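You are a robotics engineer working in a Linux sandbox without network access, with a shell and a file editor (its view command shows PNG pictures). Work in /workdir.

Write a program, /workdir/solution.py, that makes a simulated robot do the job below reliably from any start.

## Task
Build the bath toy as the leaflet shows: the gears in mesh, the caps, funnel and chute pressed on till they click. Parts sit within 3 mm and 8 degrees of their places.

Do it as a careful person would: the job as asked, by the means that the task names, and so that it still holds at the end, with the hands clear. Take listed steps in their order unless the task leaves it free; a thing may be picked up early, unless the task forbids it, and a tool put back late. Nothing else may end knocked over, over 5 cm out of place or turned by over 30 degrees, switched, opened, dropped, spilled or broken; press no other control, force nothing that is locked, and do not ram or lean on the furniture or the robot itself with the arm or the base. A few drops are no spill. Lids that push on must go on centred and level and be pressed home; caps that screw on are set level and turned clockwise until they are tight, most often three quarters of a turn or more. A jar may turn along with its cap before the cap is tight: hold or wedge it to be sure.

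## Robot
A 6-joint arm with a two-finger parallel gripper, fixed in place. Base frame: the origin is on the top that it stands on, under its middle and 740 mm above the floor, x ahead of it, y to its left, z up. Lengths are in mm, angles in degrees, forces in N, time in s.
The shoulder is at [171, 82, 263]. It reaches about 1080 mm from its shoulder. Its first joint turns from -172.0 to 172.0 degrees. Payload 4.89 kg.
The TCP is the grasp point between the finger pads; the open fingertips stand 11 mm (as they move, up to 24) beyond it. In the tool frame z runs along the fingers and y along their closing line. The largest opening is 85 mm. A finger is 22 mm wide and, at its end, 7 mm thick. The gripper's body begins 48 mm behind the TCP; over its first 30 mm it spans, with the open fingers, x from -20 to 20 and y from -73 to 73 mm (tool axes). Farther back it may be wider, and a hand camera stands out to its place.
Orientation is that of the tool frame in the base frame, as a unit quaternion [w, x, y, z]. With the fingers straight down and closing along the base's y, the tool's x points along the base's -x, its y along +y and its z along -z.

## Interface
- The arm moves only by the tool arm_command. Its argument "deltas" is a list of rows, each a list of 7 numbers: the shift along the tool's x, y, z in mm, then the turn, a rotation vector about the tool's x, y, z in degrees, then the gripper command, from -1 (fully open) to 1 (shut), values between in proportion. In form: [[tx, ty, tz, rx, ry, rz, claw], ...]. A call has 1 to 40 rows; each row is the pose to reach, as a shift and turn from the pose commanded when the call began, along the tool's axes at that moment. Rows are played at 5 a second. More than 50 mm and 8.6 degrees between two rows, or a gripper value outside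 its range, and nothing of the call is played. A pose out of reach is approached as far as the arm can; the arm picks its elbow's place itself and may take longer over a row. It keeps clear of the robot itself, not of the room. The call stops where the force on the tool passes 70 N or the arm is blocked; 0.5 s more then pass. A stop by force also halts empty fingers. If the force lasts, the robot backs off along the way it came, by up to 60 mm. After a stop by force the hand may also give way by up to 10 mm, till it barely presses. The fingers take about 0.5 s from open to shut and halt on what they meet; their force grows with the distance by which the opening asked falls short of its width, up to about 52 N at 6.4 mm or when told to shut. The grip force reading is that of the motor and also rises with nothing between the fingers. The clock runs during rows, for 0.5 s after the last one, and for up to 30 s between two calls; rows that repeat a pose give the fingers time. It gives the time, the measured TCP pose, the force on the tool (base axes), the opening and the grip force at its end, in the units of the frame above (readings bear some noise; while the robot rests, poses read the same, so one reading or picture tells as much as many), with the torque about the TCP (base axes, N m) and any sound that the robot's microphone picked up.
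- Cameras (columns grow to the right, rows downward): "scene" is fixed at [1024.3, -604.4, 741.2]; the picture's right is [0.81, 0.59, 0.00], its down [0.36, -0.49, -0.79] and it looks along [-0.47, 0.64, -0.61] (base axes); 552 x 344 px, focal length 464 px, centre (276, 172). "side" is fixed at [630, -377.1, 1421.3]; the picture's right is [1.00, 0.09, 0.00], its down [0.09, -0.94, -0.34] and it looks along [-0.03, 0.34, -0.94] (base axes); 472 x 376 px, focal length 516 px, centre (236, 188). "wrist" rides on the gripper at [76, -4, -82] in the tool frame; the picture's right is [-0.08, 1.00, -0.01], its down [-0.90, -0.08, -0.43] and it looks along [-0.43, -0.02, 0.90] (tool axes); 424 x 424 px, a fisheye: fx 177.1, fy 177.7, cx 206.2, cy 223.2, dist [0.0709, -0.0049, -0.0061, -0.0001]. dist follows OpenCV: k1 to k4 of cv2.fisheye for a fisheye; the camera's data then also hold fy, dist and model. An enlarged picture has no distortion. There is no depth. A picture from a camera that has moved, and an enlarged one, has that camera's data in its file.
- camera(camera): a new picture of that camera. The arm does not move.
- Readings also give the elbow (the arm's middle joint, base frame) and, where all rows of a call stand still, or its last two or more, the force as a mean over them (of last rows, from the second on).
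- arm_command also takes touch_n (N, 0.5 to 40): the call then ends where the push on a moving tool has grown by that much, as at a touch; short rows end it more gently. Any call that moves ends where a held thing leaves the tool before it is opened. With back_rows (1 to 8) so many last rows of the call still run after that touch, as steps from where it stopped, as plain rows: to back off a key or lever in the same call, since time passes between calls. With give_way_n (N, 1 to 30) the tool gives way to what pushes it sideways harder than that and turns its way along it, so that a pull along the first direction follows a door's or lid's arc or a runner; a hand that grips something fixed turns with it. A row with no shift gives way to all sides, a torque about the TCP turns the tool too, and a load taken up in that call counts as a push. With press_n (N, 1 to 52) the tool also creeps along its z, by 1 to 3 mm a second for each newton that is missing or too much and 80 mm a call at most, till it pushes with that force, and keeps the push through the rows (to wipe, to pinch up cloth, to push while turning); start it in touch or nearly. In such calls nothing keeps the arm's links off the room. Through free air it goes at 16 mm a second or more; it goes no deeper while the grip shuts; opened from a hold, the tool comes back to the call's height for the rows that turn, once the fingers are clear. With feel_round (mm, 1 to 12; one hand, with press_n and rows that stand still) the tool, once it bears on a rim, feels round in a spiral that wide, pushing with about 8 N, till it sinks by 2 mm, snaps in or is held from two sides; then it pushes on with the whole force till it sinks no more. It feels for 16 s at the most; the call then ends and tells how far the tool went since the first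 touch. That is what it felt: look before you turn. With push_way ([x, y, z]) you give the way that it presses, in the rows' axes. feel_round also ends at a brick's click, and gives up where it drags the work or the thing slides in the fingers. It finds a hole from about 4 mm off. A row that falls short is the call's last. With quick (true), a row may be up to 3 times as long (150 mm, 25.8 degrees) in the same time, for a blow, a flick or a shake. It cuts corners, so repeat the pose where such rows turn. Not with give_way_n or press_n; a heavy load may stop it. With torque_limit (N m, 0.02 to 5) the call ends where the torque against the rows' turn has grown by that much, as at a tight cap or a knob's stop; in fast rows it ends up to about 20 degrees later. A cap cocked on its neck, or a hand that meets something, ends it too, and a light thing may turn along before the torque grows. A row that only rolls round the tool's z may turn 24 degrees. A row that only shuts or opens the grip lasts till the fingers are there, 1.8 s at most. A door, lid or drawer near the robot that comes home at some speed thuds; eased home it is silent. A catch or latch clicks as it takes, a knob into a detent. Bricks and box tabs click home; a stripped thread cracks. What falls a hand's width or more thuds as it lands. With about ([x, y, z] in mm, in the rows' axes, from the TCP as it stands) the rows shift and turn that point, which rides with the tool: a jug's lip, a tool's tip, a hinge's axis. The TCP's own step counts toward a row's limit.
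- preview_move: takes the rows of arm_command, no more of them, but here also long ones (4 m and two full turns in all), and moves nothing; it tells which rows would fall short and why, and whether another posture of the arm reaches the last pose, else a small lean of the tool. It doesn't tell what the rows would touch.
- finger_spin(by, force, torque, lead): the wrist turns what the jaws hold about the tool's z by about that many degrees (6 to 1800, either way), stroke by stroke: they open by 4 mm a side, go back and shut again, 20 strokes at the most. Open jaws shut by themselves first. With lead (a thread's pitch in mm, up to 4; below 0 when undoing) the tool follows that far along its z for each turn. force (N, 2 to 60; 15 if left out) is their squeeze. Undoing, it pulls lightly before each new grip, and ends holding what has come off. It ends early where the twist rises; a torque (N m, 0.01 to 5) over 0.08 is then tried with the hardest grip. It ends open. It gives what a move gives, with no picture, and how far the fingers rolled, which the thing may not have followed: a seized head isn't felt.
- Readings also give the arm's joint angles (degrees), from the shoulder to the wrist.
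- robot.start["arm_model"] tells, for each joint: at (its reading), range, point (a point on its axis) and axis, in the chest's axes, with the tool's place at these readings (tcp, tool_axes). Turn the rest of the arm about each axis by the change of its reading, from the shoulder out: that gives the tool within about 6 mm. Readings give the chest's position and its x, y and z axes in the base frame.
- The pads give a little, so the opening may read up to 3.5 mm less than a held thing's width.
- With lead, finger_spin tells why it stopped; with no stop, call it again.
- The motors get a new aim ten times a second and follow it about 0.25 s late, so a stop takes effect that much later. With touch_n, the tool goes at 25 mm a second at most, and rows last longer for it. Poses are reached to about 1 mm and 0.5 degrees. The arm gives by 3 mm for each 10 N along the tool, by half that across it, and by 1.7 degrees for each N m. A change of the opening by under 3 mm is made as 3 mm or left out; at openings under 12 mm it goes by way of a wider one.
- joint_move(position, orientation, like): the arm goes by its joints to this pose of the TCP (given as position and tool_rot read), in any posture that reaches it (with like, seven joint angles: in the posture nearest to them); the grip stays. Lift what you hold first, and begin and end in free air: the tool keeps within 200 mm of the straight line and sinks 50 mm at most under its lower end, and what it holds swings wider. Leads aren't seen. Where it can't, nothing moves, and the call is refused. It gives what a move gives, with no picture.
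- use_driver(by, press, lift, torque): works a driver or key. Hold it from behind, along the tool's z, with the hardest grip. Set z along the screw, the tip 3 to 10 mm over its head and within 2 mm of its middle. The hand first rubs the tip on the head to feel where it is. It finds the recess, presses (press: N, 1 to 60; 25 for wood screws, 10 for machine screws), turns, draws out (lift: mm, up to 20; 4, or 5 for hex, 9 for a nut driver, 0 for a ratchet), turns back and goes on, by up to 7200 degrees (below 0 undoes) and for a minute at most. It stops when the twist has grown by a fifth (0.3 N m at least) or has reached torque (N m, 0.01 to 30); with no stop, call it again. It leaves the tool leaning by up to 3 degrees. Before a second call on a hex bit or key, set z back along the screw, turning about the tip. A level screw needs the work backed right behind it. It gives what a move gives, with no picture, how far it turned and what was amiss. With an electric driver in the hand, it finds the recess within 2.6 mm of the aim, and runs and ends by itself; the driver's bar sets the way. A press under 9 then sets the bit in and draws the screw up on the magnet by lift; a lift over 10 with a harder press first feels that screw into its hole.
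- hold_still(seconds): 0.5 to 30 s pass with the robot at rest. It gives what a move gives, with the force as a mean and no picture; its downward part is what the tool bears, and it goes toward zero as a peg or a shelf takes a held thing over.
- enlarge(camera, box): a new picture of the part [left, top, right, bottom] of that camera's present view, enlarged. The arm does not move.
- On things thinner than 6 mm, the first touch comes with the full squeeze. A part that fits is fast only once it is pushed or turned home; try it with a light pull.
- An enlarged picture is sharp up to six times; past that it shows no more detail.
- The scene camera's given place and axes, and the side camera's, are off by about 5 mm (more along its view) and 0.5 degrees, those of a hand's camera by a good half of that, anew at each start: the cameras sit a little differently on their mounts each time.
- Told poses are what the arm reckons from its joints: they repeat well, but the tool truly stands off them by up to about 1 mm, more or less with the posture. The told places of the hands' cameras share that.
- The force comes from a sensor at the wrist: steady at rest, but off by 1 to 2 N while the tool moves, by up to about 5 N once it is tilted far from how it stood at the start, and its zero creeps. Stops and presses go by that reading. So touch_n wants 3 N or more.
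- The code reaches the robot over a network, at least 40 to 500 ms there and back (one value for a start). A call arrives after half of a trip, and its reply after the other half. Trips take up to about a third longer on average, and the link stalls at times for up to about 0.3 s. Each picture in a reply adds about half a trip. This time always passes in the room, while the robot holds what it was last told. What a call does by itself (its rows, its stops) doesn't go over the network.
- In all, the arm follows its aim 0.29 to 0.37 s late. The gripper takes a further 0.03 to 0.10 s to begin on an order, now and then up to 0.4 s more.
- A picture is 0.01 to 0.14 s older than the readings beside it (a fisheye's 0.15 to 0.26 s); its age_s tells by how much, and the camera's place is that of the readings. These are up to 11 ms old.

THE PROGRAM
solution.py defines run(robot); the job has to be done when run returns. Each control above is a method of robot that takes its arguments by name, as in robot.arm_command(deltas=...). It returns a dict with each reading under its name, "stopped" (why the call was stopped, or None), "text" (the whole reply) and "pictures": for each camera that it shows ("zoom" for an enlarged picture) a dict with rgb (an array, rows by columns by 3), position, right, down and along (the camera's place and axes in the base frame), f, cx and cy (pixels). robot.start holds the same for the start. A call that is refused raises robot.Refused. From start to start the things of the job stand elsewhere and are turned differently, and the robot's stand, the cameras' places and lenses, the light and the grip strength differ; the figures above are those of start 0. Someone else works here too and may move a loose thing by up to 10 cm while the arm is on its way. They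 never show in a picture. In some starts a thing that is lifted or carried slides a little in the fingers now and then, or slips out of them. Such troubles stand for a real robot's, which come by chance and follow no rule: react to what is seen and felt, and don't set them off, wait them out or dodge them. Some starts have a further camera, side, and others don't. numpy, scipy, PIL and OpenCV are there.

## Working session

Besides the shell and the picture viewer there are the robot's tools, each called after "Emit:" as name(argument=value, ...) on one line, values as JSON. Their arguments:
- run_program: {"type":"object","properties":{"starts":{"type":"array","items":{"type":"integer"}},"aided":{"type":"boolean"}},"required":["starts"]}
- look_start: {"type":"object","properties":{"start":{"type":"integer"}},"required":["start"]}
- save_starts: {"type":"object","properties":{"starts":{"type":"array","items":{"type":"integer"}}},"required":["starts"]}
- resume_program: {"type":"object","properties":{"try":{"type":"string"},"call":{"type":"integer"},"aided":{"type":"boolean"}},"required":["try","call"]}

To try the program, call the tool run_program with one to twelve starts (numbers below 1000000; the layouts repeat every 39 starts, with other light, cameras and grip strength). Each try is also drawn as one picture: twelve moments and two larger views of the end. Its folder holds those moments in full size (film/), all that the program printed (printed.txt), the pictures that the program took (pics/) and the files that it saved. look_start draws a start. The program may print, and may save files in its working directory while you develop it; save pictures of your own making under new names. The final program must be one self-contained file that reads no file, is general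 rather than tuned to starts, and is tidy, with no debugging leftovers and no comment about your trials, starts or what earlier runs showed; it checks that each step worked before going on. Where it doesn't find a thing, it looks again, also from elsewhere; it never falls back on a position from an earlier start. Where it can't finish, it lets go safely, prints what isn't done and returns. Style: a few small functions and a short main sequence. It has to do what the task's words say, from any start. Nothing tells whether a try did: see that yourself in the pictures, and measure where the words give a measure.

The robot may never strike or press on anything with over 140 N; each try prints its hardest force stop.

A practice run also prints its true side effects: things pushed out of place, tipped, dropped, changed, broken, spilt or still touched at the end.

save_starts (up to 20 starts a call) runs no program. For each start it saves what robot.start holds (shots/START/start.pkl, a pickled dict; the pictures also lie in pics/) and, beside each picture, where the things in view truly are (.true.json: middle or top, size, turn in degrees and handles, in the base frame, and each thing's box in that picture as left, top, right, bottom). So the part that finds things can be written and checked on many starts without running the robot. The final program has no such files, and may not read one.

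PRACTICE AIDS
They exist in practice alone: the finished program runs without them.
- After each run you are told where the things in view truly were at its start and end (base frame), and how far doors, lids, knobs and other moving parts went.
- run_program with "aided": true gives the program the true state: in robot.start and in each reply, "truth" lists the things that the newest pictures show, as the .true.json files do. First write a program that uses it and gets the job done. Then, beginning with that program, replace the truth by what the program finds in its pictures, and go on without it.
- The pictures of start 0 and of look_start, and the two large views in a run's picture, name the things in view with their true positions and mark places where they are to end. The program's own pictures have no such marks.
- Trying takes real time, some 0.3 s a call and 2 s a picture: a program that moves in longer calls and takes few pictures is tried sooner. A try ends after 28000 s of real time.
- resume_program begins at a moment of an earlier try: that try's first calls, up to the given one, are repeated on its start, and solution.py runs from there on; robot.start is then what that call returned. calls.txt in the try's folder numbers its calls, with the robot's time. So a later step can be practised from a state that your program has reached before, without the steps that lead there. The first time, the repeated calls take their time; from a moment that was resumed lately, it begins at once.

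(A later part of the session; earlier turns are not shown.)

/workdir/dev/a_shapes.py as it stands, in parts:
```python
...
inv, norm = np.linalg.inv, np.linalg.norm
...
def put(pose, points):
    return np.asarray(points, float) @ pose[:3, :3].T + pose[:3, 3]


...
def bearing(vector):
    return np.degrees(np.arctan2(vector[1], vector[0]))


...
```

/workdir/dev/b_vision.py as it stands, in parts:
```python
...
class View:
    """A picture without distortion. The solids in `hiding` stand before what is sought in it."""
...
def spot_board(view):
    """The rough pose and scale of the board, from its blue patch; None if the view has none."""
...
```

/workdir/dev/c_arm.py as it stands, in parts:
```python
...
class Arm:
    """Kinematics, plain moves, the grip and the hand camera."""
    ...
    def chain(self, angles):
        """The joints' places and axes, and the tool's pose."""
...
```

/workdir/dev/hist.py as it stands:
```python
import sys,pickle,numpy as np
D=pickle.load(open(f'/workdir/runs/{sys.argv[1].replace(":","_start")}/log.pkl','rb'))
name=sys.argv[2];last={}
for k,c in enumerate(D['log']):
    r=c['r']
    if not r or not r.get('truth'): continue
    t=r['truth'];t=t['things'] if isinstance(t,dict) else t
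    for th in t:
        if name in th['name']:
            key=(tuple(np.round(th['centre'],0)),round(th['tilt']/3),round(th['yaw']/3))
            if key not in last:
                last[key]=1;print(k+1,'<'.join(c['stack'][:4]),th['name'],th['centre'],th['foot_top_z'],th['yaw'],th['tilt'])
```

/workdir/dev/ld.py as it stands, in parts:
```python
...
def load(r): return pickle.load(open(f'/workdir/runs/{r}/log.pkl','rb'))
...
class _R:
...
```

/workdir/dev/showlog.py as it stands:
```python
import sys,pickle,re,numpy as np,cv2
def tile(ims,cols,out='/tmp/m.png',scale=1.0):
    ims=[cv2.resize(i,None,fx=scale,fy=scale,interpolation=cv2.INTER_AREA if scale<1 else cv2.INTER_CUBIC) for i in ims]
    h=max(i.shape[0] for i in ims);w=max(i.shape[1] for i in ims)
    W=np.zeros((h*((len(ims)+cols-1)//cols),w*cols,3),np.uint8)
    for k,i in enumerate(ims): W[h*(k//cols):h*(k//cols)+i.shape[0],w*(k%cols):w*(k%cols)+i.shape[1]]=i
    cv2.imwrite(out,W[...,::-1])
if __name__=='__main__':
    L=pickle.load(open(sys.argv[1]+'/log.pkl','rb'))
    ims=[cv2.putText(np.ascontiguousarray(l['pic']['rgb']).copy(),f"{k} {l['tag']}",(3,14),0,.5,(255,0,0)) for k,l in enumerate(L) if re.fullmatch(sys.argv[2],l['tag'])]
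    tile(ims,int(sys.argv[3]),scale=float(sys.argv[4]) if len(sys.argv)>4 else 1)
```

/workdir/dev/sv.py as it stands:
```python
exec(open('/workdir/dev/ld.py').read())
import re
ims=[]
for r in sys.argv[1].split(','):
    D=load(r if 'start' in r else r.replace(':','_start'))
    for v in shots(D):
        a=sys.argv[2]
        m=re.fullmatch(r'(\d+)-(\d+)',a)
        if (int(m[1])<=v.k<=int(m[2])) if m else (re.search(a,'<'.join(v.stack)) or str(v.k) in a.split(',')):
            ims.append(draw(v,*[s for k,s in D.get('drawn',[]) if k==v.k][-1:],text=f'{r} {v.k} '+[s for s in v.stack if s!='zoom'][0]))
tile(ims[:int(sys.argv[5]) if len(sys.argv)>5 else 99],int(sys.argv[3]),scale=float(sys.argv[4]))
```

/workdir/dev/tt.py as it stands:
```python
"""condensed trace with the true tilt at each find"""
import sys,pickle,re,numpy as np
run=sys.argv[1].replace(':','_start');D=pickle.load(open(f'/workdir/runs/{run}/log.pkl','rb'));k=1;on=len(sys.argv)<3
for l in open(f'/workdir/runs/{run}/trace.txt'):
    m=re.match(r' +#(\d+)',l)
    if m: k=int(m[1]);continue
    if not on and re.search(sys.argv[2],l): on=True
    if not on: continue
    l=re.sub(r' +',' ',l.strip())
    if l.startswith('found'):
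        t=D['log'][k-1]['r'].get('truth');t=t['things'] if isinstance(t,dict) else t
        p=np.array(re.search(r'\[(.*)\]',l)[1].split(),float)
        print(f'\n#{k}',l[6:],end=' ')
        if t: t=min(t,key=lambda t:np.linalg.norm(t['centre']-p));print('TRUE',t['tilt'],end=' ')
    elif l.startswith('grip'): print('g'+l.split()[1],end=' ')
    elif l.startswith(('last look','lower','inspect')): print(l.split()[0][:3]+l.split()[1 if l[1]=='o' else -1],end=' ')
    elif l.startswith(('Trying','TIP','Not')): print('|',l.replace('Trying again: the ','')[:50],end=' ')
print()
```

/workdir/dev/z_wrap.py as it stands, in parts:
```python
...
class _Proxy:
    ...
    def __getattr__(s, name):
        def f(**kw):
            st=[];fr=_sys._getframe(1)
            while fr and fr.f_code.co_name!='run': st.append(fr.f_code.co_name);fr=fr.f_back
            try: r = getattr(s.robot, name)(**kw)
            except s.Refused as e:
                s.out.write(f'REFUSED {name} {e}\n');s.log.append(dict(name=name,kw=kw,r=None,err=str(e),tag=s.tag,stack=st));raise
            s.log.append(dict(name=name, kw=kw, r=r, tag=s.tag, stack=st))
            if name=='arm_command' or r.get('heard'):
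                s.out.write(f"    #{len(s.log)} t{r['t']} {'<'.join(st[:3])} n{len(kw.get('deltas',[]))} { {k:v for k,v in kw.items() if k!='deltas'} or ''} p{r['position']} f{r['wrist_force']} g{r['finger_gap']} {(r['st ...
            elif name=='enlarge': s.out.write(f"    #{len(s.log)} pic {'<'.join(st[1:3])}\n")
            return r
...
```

View /workdir/runs/027_start27/film.png

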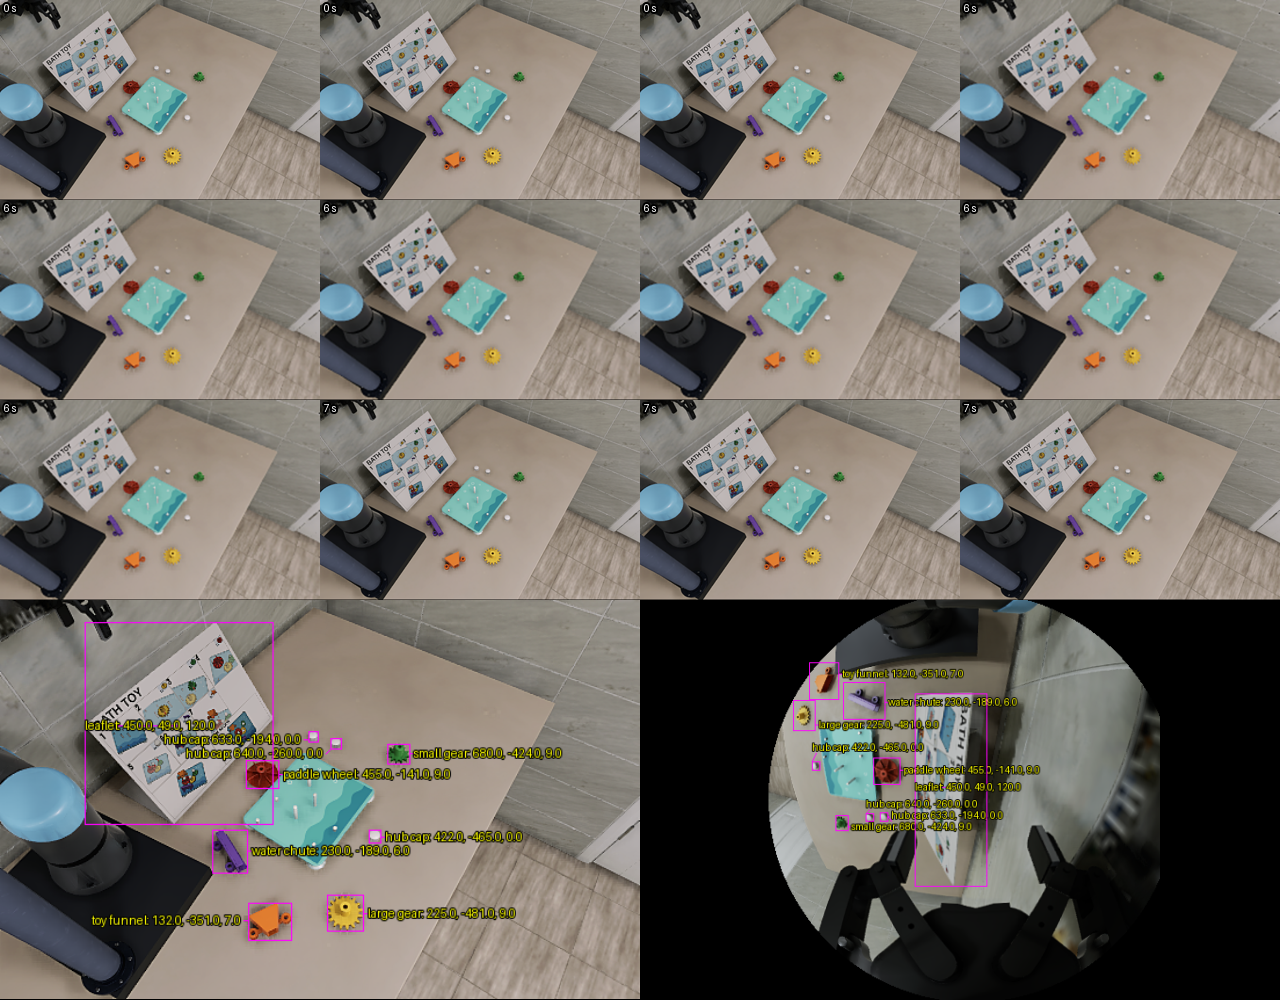

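```bash
cd /workdir && ls -d runs/*_start27; cat > /tmp/t1.py <<'E'
exec(open('/workdir/dev/ld.py').read())
D=load('027_start27')
s=D['start']
for k,v in s['arm_model'].items(): print(k,np.array(v).round(2).tolist())
print(s['text'])
r=_R();r.start=s;arm=Arm(r)
print(arm.chain(np.array(s['joint angles']))[0])
for n,p in s['pictures'].items():
    if n!='wrist':
        b=spot_board(View(p));print(n,b and (b[0][:3,3],bearing(b[0][:,0])))
E
python3 /tmp/t1.py
```

```text
runs/013_start27
runs/015_start27
runs/016_start27
runs/017_start27
runs/027_start27
at [-2.72, -28.74, 0.0, 122.07, 93.34, 90.05, -2.76]
range [[-170.0, 170.0], [-95.0, 112.0], [0.0, 0.0], [2.0, 164.0], [-66.0, 273.0], [-170.0, 170.0], [-175.0, 175.0]]
point [[60.0, 0.0, 0.0], [66.6, 137.8, 0.0], [66.6, 137.8, 0.0], [-143.8, 16.7, 372.7], [247.1, -1.9, 349.9], [253.2, 125.0, 349.9], [353.0, 120.1, 249.9]]
axis [[0.0, 0.0, 1.0], [0.05, 1.0, 0.0], [0.0, 0.0, 0.0], [0.05, 1.0, 0.0], [-0.05, -1.0, 0.0], [-1.0, 0.05, -0.0], [0.0, -0.0, -1.0]]Traceback (most recent call last):
  File "/tmp/t1.py", line 4, in <module>
    for k,v in s['arm_model'].items(): print(k,np.array(v).round(2).tolist())
                                               ~~~~~~~~~~~~~~~~~^^^
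numpy._core._exceptions._UFuncOutputCastingError: Cannot cast ufunc 'multiply' output from dtype('float64') to dtype('bool') with casting rule 'same_kind'
```

```bash
cd /workdir && cat > /tmp/t1.py <<'E'
exec(open('/workdir/dev/ld.py').read())
for run in ('013','015','016','017'):
    D=load(run+'_start27');s=D['start'];r=_R();r.start=s;arm=Arm(r)
    print(run,len(D['log']),D.get('board',np.eye(4))[:3,3],bearing(D.get('board',np.eye(4))[:,0]))
    n=0
    for k,c in enumerate(D['log']):
        r=c['r']
        if r and c['name'] in('arm_command','joint_move') and n<7:
            n+=1
            pl,ax,_=arm.chain(np.array(r['joint angles']));e=pl[3]+165*ax[3]
            print('  ',k,r['joint angles'][:4],e.round(),[x for x in r if 'leant' in x],(r['stopped'] or '')[:80])
for n,p in s['pictures'].items():
    if n!='wrist':
        b=spot_board(View(p));print(n,b and (b[0][:3,3],bearing(b[0][:,0]),put(inv(b[0]),[60,0,0])))
E
python3 /tmp/t1.py
```

```text
013 3 [0. 0. 0.] 0.0
   1 [-6.7, -26.2, 0.0, 120.4] [-106.  193.  645.] ['the upper arm leant on something, up to 52 N'] stopped in row 4: the arm was blocked (upper arm on something outside); the comm
   2 [-6.6, -26.3, 0.0, 114.6] [-107.  193.  644.] ['the upper arm leant on something, up to 23 N'] Traceback (most recent call last):
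  File "/tmp/t1.py", line 3, in <module>
    D=load(run+'_start27');s=D['start'];r=_R();r.start=s;arm=Arm(r)
  File "<string>", line 5, in load
FileNotFoundError: [Errno 2] No such file or directory: '/workdir/runs/015_start27/log.pkl'
```

```bash
cd /workdir && for r in 015 016 017; do echo == $r; head -c 2500 runs/${r}_start27/printed.txt | cut -c1-170; done
```

```text
== 015
: [0.07, 0.19, -0.16]
finger_gap: 85.1
grasp_force: 0.1
joint angles: [-2.2, -19.5, 0.0, 104.3, 24.8, 92.1, -1.1]
elbow: [-82.2, 13.1, 664.0]
joints allow a turn about the tool's z of: [170.0, -170.0]
chest position: [-0.0, -0.0, 263.1]
chest axes: [[1.0, 0.0, 0.0], [0.0, 1.0, 0.0], [0.0, 0.0, 1.0]]
: [-0.17, 0.18, -0.25]
finger_gap: 85.1
grasp_force: 0.0
joint angles: [-2.6, -11.4, 0.0, 96.6, -9.8, 92.7, -0.1]
elbow: [-24.0, 10.9, 680.0]
joints allow a turn about the tool's z of: [170.0, -170.0]
chest position: [-0.0, -0.0, 263.1]
chest axes: [[1.0, 0.0, 0.0], [0.0, 1.0, 0.0], [0.0, 0.0, 1.0]]
== 016
True [-3.3, -13.8] [457.0, 110.8, 420.4] []
False [-4.2, -3.0] [538.4, 99.6, 422.8] ['the upper arm leant on something, up to 54 N']
False [-4.2, -2.8] [540.5, 99.4, 424.8] ['the upper arm leant on something, up to 63 N']
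== 017
True [-2.6, -28.5] [-142.0, 16.1, 636.1] [0.0, 1.0, 0.0] []
False [-3.6, -66.0] [-327.2, 31.0, 435.9] [0.0, 1.0, 0.0] []
True [-3.9, -70.0] [-338.0, 34.1, 409.0] [0.0, 1.0, 0.0] []
True [-5.4, -70.1] [-337.1, 45.0, 407.9] [0.0, 1.0, 0.0] []
True [-5.8, -70.1] [-337.1, 47.9, 407.9] [0.0, 1.0, 0.0] []
True [-6.2, -70.0] [-336.0, 50.1, 409.0] [0.0, 1.0, 0.0] []
True [-6.7, -70.1] [-335.9, 53.0, 407.8] [0.0, 1.0, 0.0] []
True [-6.9, -70.0] [-335.9, 55.0, 409.1] [0.0, 1.0, 0.0] []
True [-6.5, -69.7] [-335.1, 52.0, 410.9] [0.0, 1.0, 0.0] []
False [-6.7, -69.7] [-334.8, 54.0, 409.9] [0.0002, 1.0, 0.0] ['the upper arm leant on something, up to 66 N']
```

Emit:
run_program(starts=[2,10,11,12,15,22,23,32,33,36,37,38], aided=true)

```text
start 2: the program ran to its end; ended at 947 s after 712 calls; force stops 0; side effects: none; picture: runs/028_start2/film.png
truly, at the start (base frame, mm): paddle wheel middle [782.0, -450.0, 7.0], turned -93.0 degrees; large gear middle [720.0, -355.0, 7.0], turned -126.0 degrees; small gear middle [312.0, -345.0, 7.0], turned 170.0 degrees; hub cap middle [362.0, -561.0, -1.0], turned -55.0 degrees; hub cap middle [299.0, -451.0, -1.0], turned 131.0 degrees; hub cap middle [329.0, -170.0, -1.0], turned 78.0 degrees; toy funnel middle [571.0, -220.0, 5.0], turned 173.0 degrees; water chute middle [77.0, -341.0, 4.0], turned 173.0 degrees
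truly, at the end (base frame, mm): paddle wheel middle [498.0, -418.0, 24.0], turned -111.0 degrees; large gear middle [457.0, -392.0, 24.0], turned -149.0 degrees; small gear middle [412.0, -420.0, 24.0], turned 166.0 degrees; hub cap middle [413.0, -420.0, 48.0], turned -38.0 degrees; hub cap middle [457.0, -391.0, 48.0], turned 148.0 degrees; hub cap middle [498.0, -418.0, 48.0], turned 65.0 degrees; toy funnel middle [571.0, -220.0, 5.0], turned 173.0 degrees; water chute middle [352.0, -374.0, 19.0], turned 132.0 degrees; leaflet middle [347.0, -709.0, 128.0], turned 170.0 degrees
ured one
Trying again: the chute can't be gripped where it lies
Trying again: the chute can't be gripped where it lies
Trying again: the chute can't be gripped where it lies
Trying again: the chute can't be gripped where it lies
Trying again: the chute can't be gripped where it lies
Trying again: the chute can't be gripped where it lies
Trying again: the chute can't be gripped where it lies
Not done: chute, funnel (the chute could not be fitted). cpu 83

start 10: the program ran to its end; ended at 675 s after 492 calls; force stops 0; side effects: none; picture: runs/028_start10/film.png
truly, at the start (base frame, mm): paddle wheel middle [758.0, -129.0, 7.0], turned -16.0 degrees; large gear middle [739.0, -258.0, 7.0], turned -52.0 degrees; small gear middle [326.0, -244.0, 7.0], turned -6.0 degrees; hub cap middle [549.0, -156.0, -1.0], turned 139.0 degrees; hub cap middle [305.0, -368.0, -1.0], turned -114.0 degrees; hub cap middle [108.0, -284.0, -1.0], turned 93.0 degrees; toy funnel middle [656.0, -430.0, 5.0], turned 104.0 degrees; water chute middle [487.0, -450.0, 4.0], turned -114.0 degrees; leaflet middle [378.0, -606.0, 128.0], turned 174.0 degrees
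truly, at the end (base frame, mm): paddle wheel middle [546.0, -290.0, 25.0], turned -44.0 degrees; large gear middle [499.0, -268.0, 25.0], turned -49.0 degrees; small gear middle [457.0, -305.0, 25.0], turned -7.0 degrees; hub cap middle [458.0, -306.0, 52.0], turned 119.0 degrees; hub cap middle [546.0, -289.0, 50.0], turned -95.0 degrees; hub cap middle [499.0, -269.0, 52.0], turned 122.0 degrees; toy funnel middle [560.0, -358.0, 23.0], turned 175.0 degrees; water chute middle [555.0, -224.0, 22.0], turned 174.0 degrees; leaflet middle [378.0, -606.0, 128.0], turned 174.0 degrees
Trying again: the cap has moved
The bath toy is built. cpu 16

start 11: the program ran to its end; ended at 609 s after 461 calls; force stops 0; side effects: none; picture: runs/028_start11/film.png
truly, at the start (base frame, mm): paddle wheel middle [749.0, -491.0, 13.0], turned 146.0 degrees; large gear middle [364.0, -423.0, 13.0], turned 136.0 degrees; small gear middle [687.0, -344.0, 13.0], turned 152.0 degrees; hub cap middle [335.0, -186.0, 4.0], turned -153.0 degrees; hub cap middle [572.0, -699.0, 4.0], turned 61.0 degrees; hub cap middle [547.0, -548.0, 4.0], turned -21.0 degrees; toy funnel middle [416.0, -54.0, 11.0], turned -130.0 degrees; water chute middle [213.0, -101.0, 10.0], turned 153.0 degrees
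truly, at the end (base frame, mm): paddle wheel middle [478.0, -271.0, 32.0], turned 166.0 degrees; large gear middle [491.0, -326.0, 32.0], turned 145.0 degrees; small gear middle [551.0, -337.0, 32.0], turned 151.0 degrees; hub cap middle [551.0, -337.0, 60.0], turned -155.0 degrees; hub cap middle [478.0, -271.0, 60.0], turned 79.0 degrees; hub cap middle [491.0, -326.0, 60.0], turned -5.0 degrees; toy funnel middle [529.0, -213.0, 30.0], turned -59.0 degrees; water chute middle [415.0, -306.0, 29.0], turned -59.0 degrees; leaflet middle [827.0, -232.0, 131.0], turned -63.0 degrees
The bath toy is built. cpu 17

start 12: the program ran to its end; ended at 1004 s after 614 calls; force stops 0; side effects: none; picture: runs/028_start12/film.png
truly, at the start (base frame, mm): paddle wheel middle [283.0, -294.0, 11.0], turned 43.0 degrees; large gear middle [552.0, -433.0, 11.0], turned -24.0 degrees; small gear middle [684.0, -577.0, 11.0], turned 14.0 degrees; hub cap middle [402.0, -80.0, 2.0], turned -159.0 degrees; hub cap middle [703.0, -267.0, 2.0], turned -121.0 degrees; hub cap middle [715.0, -400.0, 2.0], turned 145.0 degrees; toy funnel middle [525.0, 25.0, 9.0], turned -93.0 degrees; water chute middle [383.0, 78.0, 8.0], turned 101.0 degrees; leaflet middle [831.0, -207.0, 118.0], turned -54.0 degrees
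truly, at the end (base frame, mm): paddle wheel middle [483.0, -267.0, 27.0], turned 70.0 degrees; large gear middle [495.0, -315.0, 27.0], turned -18.0 degrees; small gear middle [547.0, -326.0, 27.0], turned 39.0 degrees; hub cap middle [483.0, -267.0, 52.0], turned -138.0 degrees; hub cap middle [495.0, -315.0, 52.0], turned -139.0 degrees; hub cap middle [547.0, -325.0, 52.0], turned 140.0 degrees; toy funnel middle [527.0, -217.0, 26.0], turned -58.0 degrees; water chute middle [428.0, -298.0, 25.0], turned -58.0 degrees; leaflet middle [831.0, -207.0, 118.0], turned -54.0 degrees
Trying again: the cap has moved
Trying again: the cap could not be lifted
Trying again: the cap could not be lifted
The bath toy is built. cpu 34

start 15: the program ran to its end; ended at 871 s after 604 calls; force stops 0; side effects: none; picture: runs/028_start15/film.png
truly, at the start (base frame, mm): paddle wheel middle [172.0, 372.0, 9.0], turned 121.0 degrees; large gear middle [82.0, 169.0, 9.0], turned 75.0 degrees; small gear middle [84.0, 942.0, 9.0], turned 63.0 degrees; hub cap middle [34.0, 327.0, 0.0], turned -45.0 degrees; hub cap middle [32.0, 745.0, 0.0], turned -121.0 degrees; hub cap middle [-87.0, 607.0, 0.0], turned -6.0 degrees; toy funnel middle [37.0, 851.0, 7.0], turned 31.0 degrees; water chute middle [-40.0, 485.0, 6.0], turned 107.0 degrees; leaflet middle [-254.0, 482.0, 123.0], turned 90.0 degrees
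truly, at the end (base frame, mm): paddle wheel middle [80.0, 522.0, 27.0], turned 141.0 degrees; large gear middle [91.0, 572.0, 27.0], turned 73.0 degrees; small gear middle [46.0, 605.0, 27.0], turned 73.0 degrees; hub cap middle [91.0, 572.0, 53.0], turned -48.0 degrees; hub cap middle [80.0, 521.0, 53.0], turned -125.0 degrees; hub cap middle [46.0, 605.0, 53.0], turned -18.0 degrees; toy funnel middle [15.0, 493.0, 25.0], turned 96.0 degrees; water chute middle [147.0, 525.0, 24.0], turned 96.0 degrees; leaflet middle [-254.0, 482.0, 123.0], turned 90.0 degrees
Trying again: the small gear has moved
Trying again: the paddle wheel could not be lifted
The bath toy is built. cpu 26

start 22: the program ran to its end; ended at 725 s after 526 calls; force stops 0; side effects: none; picture: runs/028_start22/film.png
truly, at the start (base frame, mm): paddle wheel middle [823.0, -366.0, 8.0], turned -14.0 degrees; large gear middle [281.0, -286.0, 8.0], turned 170.0 degrees; small gear middle [788.0, -268.0, 8.0], turned -79.0 degrees; hub cap middle [608.0, -253.0, 0.0], turned -65.0 degrees; hub cap middle [115.0, -279.0, 0.0], turned -9.0 degrees; hub cap middle [98.0, -315.0, 0.0], turned -46.0 degrees; toy funnel middle [660.0, -148.0, 6.0], turned 9.0 degrees; water chute middle [517.0, -119.0, 5.0], turned -119.0 degrees; leaflet middle [386.0, -542.0, 121.0], turned -177.0 degrees
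truly, at the end (base frame, mm): paddle wheel middle [523.0, -258.0, 26.0], turned 1.0 degrees; large gear middle [474.0, -243.0, 26.0], turned -177.0 degrees; small gear middle [437.0, -284.0, 26.0], turned -90.0 degrees; hub cap middle [473.0, -243.0, 51.0], turned -67.0 degrees; hub cap middle [437.0, -285.0, 52.0], turned 21.0 degrees; hub cap middle [522.0, -258.0, 51.0], turned 1.0 degrees; toy funnel middle [545.0, -324.0, 24.0], turned -179.0 degrees; water chute middle [523.0, -193.0, 23.0], turned -179.0 degrees; leaflet middle [386.0, -542.0, 121.0], turned -177.0 degrees
Trying again: the paddle wheel has moved
The bath toy is built. cpu 21

start 23: the program ran to its end; ended at 601 s after 448 calls; force stops 0; side effects: none; picture: runs/028_start23/film.png
truly, at the start (base frame, mm): paddle wheel middle [518.0, -203.0, 8.0], turned 18.0 degrees; large gear middle [709.0, -382.0, 8.0], turned 13.0 degrees; small gear middle [350.0, -384.0, 8.0], turned -27.0 degrees; hub cap middle [672.0, -480.0, -1.0], turned -103.0 degrees; hub cap middle [514.0, -551.0, -1.0], turned -175.0 degrees; hub cap middle [442.0, -568.0, -1.0], turned 125.0 degrees; toy funnel middle [827.0, -333.0, 6.0], turned 68.0 degrees; water chute middle [756.0, -657.0, 5.0], turned -125.0 degrees; leaflet middle [429.0, -720.0, 114.0], turned 157.0 degrees
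truly, at the end (base frame, mm): paddle wheel middle [538.0, -409.0, 26.0], turned -12.0 degrees; large gear middle [491.0, -382.0, 26.0], turned 13.0 degrees; small gear middle [444.0, -416.0, 26.0], turned -13.0 degrees; hub cap middle [444.0, -416.0, 53.0], turned -112.0 degrees; hub cap middle [537.0, -409.0, 53.0], turned -167.0 degrees; hub cap middle [491.0, -382.0, 53.0], turned 143.0 degrees; toy funnel middle [544.0, -482.0, 24.0], turned 168.0 degrees; water chute middle [554.0, -342.0, 23.0], turned 168.0 degrees; leaflet middle [429.0, -720.0, 114.0], turned 157.0 degrees
The bath toy is built. cpu 17

start 32: the program ran to its end; ended at 831 s after 553 calls; force stops 0; side effects: none; picture: runs/028_start32/film.png
truly, at the start (base frame, mm): paddle wheel middle [414.0, -869.0, 14.0], turned -42.0 degrees; large gear middle [143.0, -402.0, 14.0], turned 9.0 degrees; small gear middle [251.0, -771.0, 14.0], turned -99.0 degrees; hub cap middle [543.0, -488.0, 5.0], turned 33.0 degrees; hub cap middle [368.0, -67.0, 5.0], turned 135.0 degrees; hub cap middle [262.0, -311.0, 5.0], turned -106.0 degrees; toy funnel middle [503.0, -317.0, 12.0], turned -6.0 degrees; water chute middle [178.0, -498.0, 11.0], turned -10.0 degrees; leaflet middle [-2.0, -527.0, 121.0], turned 105.0 degrees
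truly, at the end (base frame, mm): paddle wheel middle [333.0, -501.0, 33.0], turned -37.0 degrees; large gear middle [344.0, -447.0, 33.0], turned 31.0 degrees; small gear middle [295.0, -413.0, 33.0], turned -82.0 degrees; hub cap middle [333.0, -501.0, 60.0], turned 23.0 degrees; hub cap middle [344.0, -447.0, 60.0], turned 101.0 degrees; hub cap middle [295.0, -413.0, 60.0], turned -112.0 degrees; toy funnel middle [266.0, -533.0, 31.0], turned 98.0 degrees; water chute middle [404.0, -495.0, 30.0], turned 97.0 degrees; leaflet middle [-2.0, -527.0, 121.0], turned 105.0 degrees
Trying again: the large gear has moved
The bath toy is built. cpu 23

start 33: the program ran to its end; ended at 900 s after 521 calls; force stops 0; side effects: none; picture: runs/028_start33/film.png
truly, at the start (base frame, mm): paddle wheel middle [330.0, -331.0, 15.0], turned -85.0 degrees; large gear middle [302.0, -130.0, 15.0], turned 136.0 degrees; small gear middle [389.0, -804.0, 15.0], turned -103.0 degrees; hub cap middle [193.0, -368.0, 6.0], turned 17.0 degrees; hub cap middle [457.0, -851.0, 6.0], turned -71.0 degrees; hub cap middle [381.0, -670.0, 6.0], turned -97.0 degrees; toy funnel middle [430.0, -214.0, 13.0], turned 3.0 degrees; water chute middle [514.0, -420.0, 12.0], turned 60.0 degrees; leaflet middle [703.0, -518.0, 134.0], turned -81.0 degrees
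truly, at the end (base frame, mm): paddle wheel middle [350.0, -476.0, 31.0], turned -83.0 degrees; large gear middle [342.0, -524.0, 31.0], turned 100.0 degrees; small gear middle [385.0, -554.0, 31.0], turned -82.0 degrees; hub cap middle [351.0, -476.0, 55.0], turned 17.0 degrees; hub cap middle [342.0, -524.0, 55.0], turned -68.0 degrees; hub cap middle [385.0, -554.0, 55.0], turned -90.0 degrees; toy funnel middle [410.0, -448.0, 30.0], turned -83.0 degrees; water chute middle [288.0, -482.0, 29.0], turned -82.0 degrees; leaflet middle [703.0, -518.0, 134.0], turned -81.0 degrees
Trying again: stopped in row 16: the held thing left the tool; the commanded pose is now the measured one
The bath toy is built. cpu 20

start 36: the program ran to its end; ended at 846 s after 537 calls; force stops 0; side effects: none; picture: runs/028_start36/film.png
truly, at the start (base frame, mm): paddle wheel middle [813.0, -383.0, 18.0], turned -116.0 degrees; large gear middle [53.0, -363.0, 18.0], turned 63.0 degrees; small gear middle [161.0, -412.0, 18.0], turned 13.0 degrees; hub cap middle [651.0, -339.0, 8.0], turned 90.0 degrees; hub cap middle [235.0, -234.0, 8.0], turned -22.0 degrees; hub cap middle [184.0, -284.0, 8.0], turned -63.0 degrees; toy funnel middle [622.0, -221.0, 16.0], turned 32.0 degrees; water chute middle [647.0, -411.0, 15.0], turned -12.0 degrees; leaflet middle [404.0, -552.0, 131.0], turned 167.0 degrees
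truly, at the end (base frame, mm): paddle wheel middle [467.0, -339.0, 37.0], turned -143.0 degrees; large gear middle [417.0, -314.0, 37.0], turned 105.0 degrees; small gear middle [369.0, -353.0, 37.0], turned 52.0 degrees; hub cap middle [416.0, -314.0, 65.0], turned 82.0 degrees; hub cap middle [467.0, -339.0, 65.0], turned -27.0 degrees; hub cap middle [369.0, -353.0, 65.0], turned -53.0 degrees; toy funnel middle [480.0, -415.0, 35.0], turned 171.0 degrees; water chute middle [480.0, -267.0, 34.0], turned 173.0 degrees; leaflet middle [404.0, -552.0, 131.0], turned 167.0 degrees
Trying again: the paddle wheel has moved
Trying again: the cap could not be lifted
The bath toy is built. cpu 21

start 37: the program ran to its end; ended at 627 s after 443 calls; force stops 0; side effects: none; picture: runs/028_start37/film.png
truly, at the start (base frame, mm): paddle wheel middle [530.0, -349.0, 9.0], turned 134.0 degrees; large gear middle [89.0, -457.0, 9.0], turned -116.0 degrees; small gear middle [404.0, -699.0, 9.0], turned -47.0 degrees; hub cap middle [495.0, -648.0, 0.0], turned -86.0 degrees; hub cap middle [226.0, -586.0, 0.0], turned 151.0 degrees; hub cap middle [401.0, -374.0, 0.0], turned -48.0 degrees; toy funnel middle [703.0, -530.0, 7.0], turned -120.0 degrees; water chute middle [179.0, -351.0, 6.0], turned -90.0 degrees; leaflet middle [94.0, -755.0, 130.0], turned 151.0 degrees
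truly, at the end (base frame, mm): paddle wheel middle [367.0, -520.0, 26.0], turned 94.0 degrees; large gear middle [333.0, -483.0, 26.0], turned -100.0 degrees; small gear middle [282.0, -498.0, 26.0], turned -58.0 degrees; hub cap middle [367.0, -520.0, 50.0], turned -88.0 degrees; hub cap middle [334.0, -483.0, 50.0], turned 168.0 degrees; hub cap middle [283.0, -498.0, 50.0], turned -73.0 degrees; toy funnel middle [351.0, -586.0, 24.0], turned 149.0 degrees; water chute middle [401.0, -466.0, 23.0], turned 149.0 degrees; leaflet middle [94.0, -755.0, 130.0], turned 151.0 degrees
The bath toy is built. cpu 12

start 38: the program ran to its end; ended at 686 s after 434 calls; force stops 0; side effects: none; picture: runs/028_start38/film.png
truly, at the start (base frame, mm): paddle wheel middle [285.0, -399.0, 9.0], turned 18.0 degrees; large gear middle [444.0, -414.0, 9.0], turned -53.0 degrees; small gear middle [704.0, -291.0, 9.0], turned 60.0 degrees; hub cap middle [640.0, -453.0, 0.0], turned -152.0 degrees; hub cap middle [320.0, -327.0, 0.0], turned -3.0 degrees; hub cap middle [221.0, -282.0, 0.0], turned 32.0 degrees; toy funnel middle [753.0, -483.0, 7.0], turned -26.0 degrees; water chute middle [917.0, -154.0, 6.0], turned 22.0 degrees; leaflet middle [422.0, -607.0, 126.0], turned 171.0 degrees
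truly, at the end (base frame, mm): paddle wheel middle [571.0, -309.0, 28.0], turned 34.0 degrees; large gear middle [521.0, -283.0, 28.0], turned -31.0 degrees; small gear middle [473.0, -319.0, 28.0], turned 48.0 degrees; hub cap middle [521.0, -282.0, 56.0], turned -143.0 degrees; hub cap middle [571.0, -309.0, 56.0], turned 12.0 degrees; hub cap middle [473.0, -320.0, 57.0], turned 47.0 degrees; toy funnel middle [581.0, -385.0, 26.0], turned 170.0 degrees; water chute middle [586.0, -238.0, 25.0], turned 170.0 degrees; leaflet middle [422.0, -607.0, 126.0], turned 171.0 degrees
The bath toy is built. cpu 19
```

```bash
cd /workdir && grep -E "press|STEP|heard|inspect |lower " runs/028_start10/trace.txt | cut -c1-200 | sed -n '9,60p'; python3 dev/hist.py 028:10 cap | tail -25
```

```text
STEP paddle wheel
    #181 t243.7 play<line<lower n18 {'touch_n': 6} p[546.1, -289.6, 65.0] f[0.9, -0.5, 0.0] g21.6 stopped in row 17: the force on the tool changed by as much as was ask 
  lower 8.1 [ 0.2 -0.1]
    #183 t246.7 play<line<lower n5 {'touch_n': 6} p[546.1, -289.9, 57.6] f[0.1, -0.2, 0.7] g21.6 stopped in row 5: the force on the tool changed by as much as was aske 
  lower 0.7 [ 0.3 -0.4]
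  inspect [ 0.3 -0.5  0.1] 0.93
STEP cap
    #217 t295.0 play<line<lower n18 {'touch_n': 6} p[171.2, -367.2, 20.5] f[0.0, 0.2, 0.3] g23.2 stopped in row 18: the force on the tool changed by as much as was ask 
  lower 0.4 [-0.6 -0. ]
    #254 t344.8 play<line<lower n6 {'touch_n': 6} p[498.5, -269.3, 72.4] f[0.4, 0.0, 0.3] g23.2 stopped in row 6: the force on the tool changed by as much as was aske 
  lower 1.7 [ 0.4 -0.5]
    #255 t346.8 play<press<mount n6 {'press_n': 10} p[498.5, -269.4, 72.3] f[0.5, 2.0, 10.6] g23.2  
    #256 t348.8 play<press<mount n6 {'press_n': 18} p[498.6, -269.3, 72.2] f[-0.9, 3.6, 18.2] g23.2  
    #257 t350.9 play<press<mount n6 {'press_n': 24} p[498.7, -269.3, 72.1] f[-2.0, 5.0, 23.6] g23.2  
    #258 t352.9 play<jaws<release n3  p[498.6, -269.1, 71.2] f[0.4, 0.3, 0.5] g31.6  {'heard': 'snap'}
  inspect [-0.3 -0.4  2.2] 1.0
    #265 t362.2 play<jaws<press_home n3  p[484.0, -258.3, 158.3] f[0.0, 0.5, -0.2] g0.0  
    #267 t364.0 play<follow<press_home n4  p[498.7, -267.9, 133.0] f[0.4, 0.3, -0.2] g0.0  
    #269 t367.6 play<line<press_home n5 {'touch_n': 5} p[498.6, -268.3, 83.7] f[0.2, -0.4, 1.0] g0.0 stopped in row 5: the force on the tool changed by as much as was aske 
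    #270 t369.6 play<press<press_home n6 {'press_n': 14} p[498.7, -268.4, 83.6] f[-2.5, 2.5, 13.7] g0.0  
    #271 t371.6 play<press<press_home n6 {'press_n': 20} p[498.7, -268.4, 83.5] f[-3.8, 3.4, 18.9] g0.0  
  pressed True [-0.   0.4  0.6]
    #273 t375.3 play<jaws<press_home n3  p[498.8, -268.7, 135.6] f[0.5, 0.0, -0.2] g84.8  
STEP cap
    #305 t417.2 play<line<lower n6 {'touch_n': 6} p[457.8, -306.2, 71.6] f[0.3, -0.1, 1.0] g23.2 stopped in row 6: the force on the tool changed by as much as was aske 
  lower 1.5 [ 0.3 -0.1]
    #306 t419.2 play<press<mount n6 {'press_n': 10} p[457.9, -306.3, 71.4] f[-1.6, 0.2, 10.5] g23.2  
    #307 t421.3 play<press<mount n6 {'press_n': 18} p[457.9, -306.4, 71.3] f[-3.0, 1.5, 18.6] g23.2  
    #308 t423.3 play<press<mount n6 {'press_n': 24} p[457.9, -306.4, 71.2] f[-4.2, 2.9, 23.7] g23.2  
    #309 t425.4 play<jaws<release n3  p[457.8, -306.4, 71.3] f[0.2, 0.6, 0.1] g31.1  {'heard': 'snap'}
  inspect [0.5 0.  1.8] 1.0
    #316 t434.6 play<jaws<press_home n3  p[461.7, -288.0, 158.9] f[-0.2, -0.2, -0.4] g0.0  
    #318 t436.3 play<follow<press_home n3  p[456.7, -305.4, 133.3] f[-0.1, 0.3, -0.1] g0.0  
    #320 t439.9 play<line<press_home n6 {'touch_n': 5} p[457.4, -306.1, 83.8] f[-0.1, 0.0, 1.3] g0.0 stopped in row 6: the force on the tool changed by as much as was aske 
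    #321 t441.9 play<press<press_home n6 {'press_n': 14} p[457.4, -306.2, 83.7] f[-2.6, 3.3, 14.6] g0.0  
    #322 t443.9 play<press<press_home n6 {'press_n': 20} p[457.4, -306.2, 83.6] f[-3.6, 4.6, 19.7] g0.0  
  pressed True [ 0.1 -0.1  0.7]
    #324 t447.6 play<jaws<press_home n3  p[457.3, -306.4, 136.3] f[0.2, 0.1, -0.1] g84.8  
STEP cap
STEP cap
  inspect [  9.4   1.6 -21.2] 0.51
  inspect [  2.6  -6.5 -14.9] 0.44
    #394 t531.9 play<line<lower n6 {'touch_n': 6} p[546.3, -289.7, 72.2] f[0.2, 0.3, 1.0] g23.2 stopped in row 6: the force on the tool changed by as much as was aske 
  lower 1.7 [-0.1  0.5]
    #395 t533.9 play<press<mount n6 {'press_n': 10} p[546.7, -290.1, 72.0] f[-2.4, 2.3, 10.5] g23.2  
    #396 t536.0 play<press<mount n6 {'press_n': 18} p[546.3, -290.0, 70.9] f[-4.3, 4.0, 18.3] g23.2  {'heard': 'snap'}
    #397 t538.0 play<press<mount n6 {'press_n': 20} p[546.3, -290.0, 70.9] f[-5.1, 4.5, 20.6] g23.2  
  inspect [-0.9  0.2  1.7] 1.0
STEP chute
    #436 t594.5 play<line<lower n7 {'touch_n': 6} p[556.4, -228.0, 42.0] f[-0.1, 0.8, 2.3] g16.5 stopped in row 7: the force on the tool changed by as much as was aske 
  lower 2.3 [0.4 0.3]
    #437 t596.5 play<press<mount n6 {'press_n': 10} p[556.0, -228.0, 40.8] f[0.0, 1.3, 9.8] g16.5  
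250 zoom<look_in_hand<bring<mount hub cap [498.0, -269.0, 70.0] [62.0, 77.0] 122.0 0
252 play<line<settle<bring hub cap [499.0, -268.0, 64.0] [56.0, 72.0] 122.0 0
253 play<line<settle<bring hub cap [498.0, -269.0, 63.0] [55.0, 71.0] 122.0 0
254 play<line<lower<slip_on hub cap [499.0, -269.0, 52.0] [44.0, 60.0] 122.0 0
255 play<press<mount<fetch hub cap [499.0, -269.0, 51.0] [44.0, 59.0] 122.0 0
294 play<jaws<take<fetch hub cap [550.0, -156.0, -1.0] [-9.0, 6.0] 139.0 0
296 play<line<take<fetch hub cap [549.0, -156.0, 0.0] [-8.0, 7.0] 139.0 0
297 play<line<take<fetch hub cap [550.0, -155.0, 88.0] [80.0, 95.0] 139.0 0
299 play<follow<bring<mount hub cap [457.0, -306.0, 87.0] [79.0, 95.0] 120.0 0
300 play<line<bring<mount hub cap [458.0, -305.0, 69.0] [61.0, 77.0] 120.0 0
303 play<line<settle<bring hub cap [457.0, -305.0, 64.0] [56.0, 71.0] 120.0 0
304 play<line<settle<bring hub cap [458.0, -305.0, 64.0] [56.0, 71.0] 120.0 0
305 play<line<lower<slip_on hub cap [458.0, -305.0, 52.0] [44.0, 60.0] 120.0 0
306 play<press<mount<fetch hub cap [458.0, -306.0, 51.0] [44.0, 59.0] 120.0 0
309 play<jaws<release<mount hub cap [458.0, -306.0, 52.0] [44.0, 59.0] 120.0 0
340 play<line<take<fetch hub cap [308.0, -311.0, -1.0] [-9.0, 6.0] -112.0 0
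341 zoom<take<fetch<add_part hub cap [308.0, -303.0, -1.0] [-9.0, 6.0] -113.0 0
383 play<jaws<take<fetch hub cap [308.0, -304.0, -1.0] [-9.0, 6.0] -113.0 0
386 play<line<take<fetch hub cap [308.0, -303.0, 87.0] [79.0, 95.0] -113.0 0
388 play<follow<bring<mount hub cap [546.0, -289.0, 87.0] [79.0, 95.0] -95.0 0
389 play<line<bring<mount hub cap [546.0, -289.0, 69.0] [61.0, 77.0] -95.0 0
392 play<line<settle<bring hub cap [546.0, -290.0, 64.0] [56.0, 72.0] -95.0 0
394 play<line<lower<slip_on hub cap [546.0, -289.0, 52.0] [44.0, 59.0] -95.0 0
395 play<press<mount<fetch hub cap [546.0, -290.0, 51.0] [43.0, 59.0] -95.0 0
396 play<press<mount<fetch hub cap [546.0, -289.0, 50.0] [43.0, 58.0] -95.0 0
```

```bash
cd /workdir && python3 dev/tt.py 028:2 | cut -c1-200 | tail -11; for r in 028_start12 028_start15 028_start36 027_start26; do grep -B3 "could not be lifted" runs/$r/trace.txt | cut -c1-210; done; python3 dev/sv.py 028:2 '420-450' 4 0.7 8
```

```text
#408 chute [ 79.6 -338.5 5.4] tilt 0 score 0.92 TRUE 0 g12 las0.88 low0.7 
#438 chute [ 121.6 -407.5 5.5] tilt 0 score 0.94 TRUE 0 g0 las0.86 | Trying again: stopped in row 19: the held thing le ins0.17 ins0.2 
#483 chute [ 361.6 -373.5 -5.9] tilt 42 score 0.69 TRUE 100 
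#495 chute [ 353.7 -375.5 16.6] tilt 98 score 0.86 TRUE 100 | chute can't be gripped where it lies ins0.13 ins0.2 
#527 chute [ 355.5 -374.1 16.8] tilt 98 score 0.7 TRUE 100 
#539 chute [ 353.9 -375.4 16.5] tilt 98 score 0.87 TRUE 100 | chute can't be gripped where it lies ins0.16 ins0.21 
#571 chute [ 353.1 -375.7 18.6] tilt 100 score 0.79 TRUE 100 | chute can't be gripped where it lies ins0.15 ins0.18 
#603 chute [ 353.2 -375.5 18.6] tilt 100 score 0.74 TRUE 100 | chute can't be gripped where it lies ins0.17 ins0.18 
#635 chute [ 355. -373.6 18.7] tilt 86 score 0.62 TRUE 100 | chute can't be gripped where it lies ins0.14 ins0.21 
#667 chute [ 353. -375.7 18.5] tilt 100 score 0.73 TRUE 100 | chute can't be gripped where it lies ins0.14 ins0.18 
#699 chute [ 353.1 -375.5 18.4] tilt 100 score 0.79 TRUE 100 | chute can't be gripped where it lies | Not done: chute, funnel (the chute could not be fi 
    #343 t526.8 play<jaws<take n3  p[402.8, -80.0, 22.6] f[0.0, -0.2, 0.5] g22.4  
    #344 t528.0 play<line<take n1 {'touch_n': 10} p[402.8, -80.2, 23.4] f[0.3, -0.1, 0.3] g22.4  
    #345 t532.0 play<line<take n17 {'touch_n': 10} p[403.0, -80.0, 102.6] f[0.3, 0.0, -0.3] g0.0 stopped in row 17: the held thing left the tool; the commanded pose is 
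Trying again: the cap could not be lifted
--
    #386 t598.6 play<jaws<take n3  p[452.5, -46.6, 17.7] f[0.0, 0.5, 2.0] g22.0  
    #387 t599.8 play<line<take n1 {'touch_n': 10} p[452.6, -46.8, 18.3] f[0.0, 0.9, 1.7] g22.0  
    #388 t604.2 play<line<take n20 {'touch_n': 10} p[514.9, -81.5, 69.2] f[0.5, 0.3, 1.7] g0.0 stopped in row 19: the held thing left the tool; the commanded pose is 
Trying again: the cap could not be lifted
    #316 t446.8 play<jaws<take n3  p[172.4, 371.6, 40.5] f[0.5, 0.4, 0.3] g20.9  
    #317 t447.8 play<line<take n1 {'touch_n': 10} p[172.5, 371.6, 41.3] f[0.6, 0.4, -0.3] g20.9  
    #318 t449.6 play<line<take n18 {'touch_n': 10} p[172.2, 371.8, 67.0] f[1.4, -0.2, -0.1] g0.0 stopped in row 6: the held thing left the tool; the commanded pose is  
Trying again: the paddle wheel could not be lifted
    #361 t546.9 play<jaws<take n3  p[235.6, -237.7, 26.3] f[0.0, 0.3, 0.9] g25.6  
    #362 t548.7 play<jaws<take n3  p[235.6, -237.6, 26.5] f[-0.3, 0.0, 0.5] g25.6  
    #363 t549.8 play<line<take n1 {'touch_n': 10} p[235.7, -237.8, 26.3] f[0.5, 1.2, 0.6] g25.6 stopped in row 1: the force on the tool changed by as much as was aske 
Trying again: the cap could not be lifted
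    #130 t213.4 play<jaws<take n3  p[367.7, -117.5, 35.2] f[-1.0, -0.8, 0.2] g20.0  
    #131 t214.7 play<line<take n1 {'touch_n': 10} p[367.3, -117.4, 35.9] f[-0.5, -0.3, 0.3] g20.0  
    #132 t218.8 play<line<take n17 {'touch_n': 10} p[367.3, -117.1, 112.8] f[-0.9, 0.3, -0.6] g0.0 stopped in row 16: the held thing left the tool; the commanded pose is 
Trying again: the small gear could not be lifted
```

View /tmp/m.png

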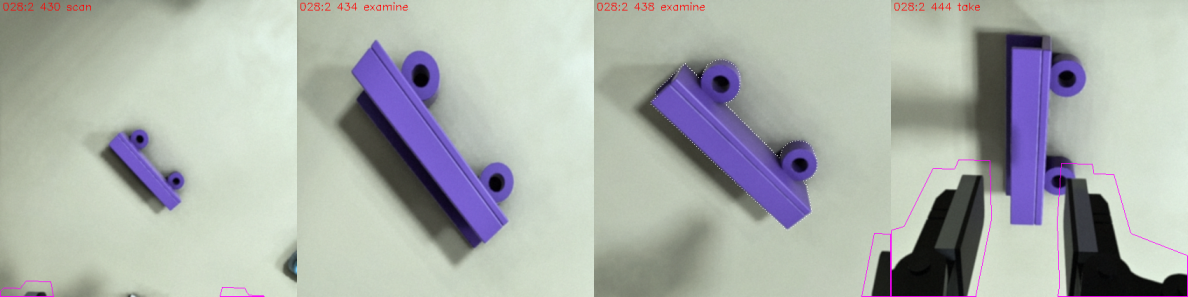

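```bash
cd /workdir && cat > solution.py <<'E'
def run(robot):
    for f in (25,35,45,52):
        r=robot.arm_command(deltas=[[0,0,0,0,0,0,1]]*6,press_n=f)
        t=r['truth'];t=t['things'] if isinstance(t,dict) else t
        print(f,r['position'],r['wrist_force'],r.get('heard'),[x for x in t if 'cap' in x['name'] and x['centre'][2]>30])
    print([k for k in r], r['truth'].keys() if isinstance(r['truth'],dict) else 0)
E
python3 dev/sv.py 028:2 '470-500' 3 0.9 6
```

```text
(no output)
```

Emit:
resume_program(try="028_start10", call=271, aided=true)

```text
start 10: the program ran to its end; ended at 380 s after 4 calls; force stops 0; side effects: wm cap is still touched; picture: runs/029_start10/film.png
truly, at the start (base frame, mm): paddle wheel middle [758.0, -129.0, 7.0], turned -16.0 degrees; large gear middle [739.0, -258.0, 7.0], turned -52.0 degrees; small gear middle [326.0, -244.0, 7.0], turned -6.0 degrees; hub cap middle [549.0, -156.0, -1.0], turned 139.0 degrees; hub cap middle [305.0, -368.0, -1.0], turned -114.0 degrees; hub cap middle [108.0, -284.0, -1.0], turned 93.0 degrees; toy funnel middle [656.0, -430.0, 5.0], turned 104.0 degrees; water chute middle [487.0, -450.0, 4.0], turned -114.0 degrees; leaflet middle [378.0, -606.0, 128.0], turned 174.0 degrees
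truly, at the end (base frame, mm): paddle wheel middle [546.0, -290.0, 25.0], turned -44.0 degrees; large gear middle [499.0, -268.0, 25.0], turned -49.0 degrees; small gear middle [457.0, -305.0, 25.0], turned -7.0 degrees; hub cap middle [549.0, -156.0, -1.0], turned 139.0 degrees; hub cap middle [305.0, -368.0, -1.0], turned -114.0 degrees; hub cap middle [499.0, -269.0, 52.0], turned 122.0 degrees; toy funnel middle [656.0, -430.0, 5.0], turned 104.0 degrees; water chute middle [487.0, -450.0, 4.0], turned -114.0 degrees; leaflet middle [378.0, -606.0, 128.0], turned 174.0 degrees
25 [498.7, -268.1, 83.4] [-5.2, 4.3, 24.3] None [{'name': 'hub cap', 'centre': [499.0, -269.0, 52.0], 'size': [24.0, 24.0, 16.0], 'yaw': 122.0, 'tilt': 0, 'foot_top_z': [44.0, 59.0]}]
35 [498.7, -268.2, 83.3] [-7.2, 6.4, 34.8] None [{'name': 'hub cap', 'centre': [499.0, -269.0, 52.0], 'size': [24.0, 24.0, 16.0], 'yaw': 122.0, 'tilt': 0, 'foot_top_z': [44.0, 59.0]}]
45 [498.8, -268.2, 83.2] [-9.3, 8.7, 45.1] None [{'name': 'hub cap', 'centre': [499.0, -269.0, 52.0], 'size': [24.0, 24.0, 16.0], 'yaw': 122.0, 'tilt': 0, 'foot_top_z': [44.0, 60.0]}]
52 [498.8, -268.2, 83.2] [-10.8, 10.3, 53.1] None [{'name': 'hub cap', 'centre': [499.0, -269.0, 52.0], 'size': [24.0, 24.0, 16.0], 'yaw': 122.0, 'tilt': 0, 'foot_top_z': [44.0, 60.0]}]
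['stopped', 'text', 't', 'position', 'tool_rot', 'wrist_force', 'mean force', 'wrist_torque', 'finger_gap', 'grasp_force', 'joint angles', 'elbow', "joints allow a turn about the tool's z of", 'chest position', 'chest axes', 'truth', 'pictures'] 0
```

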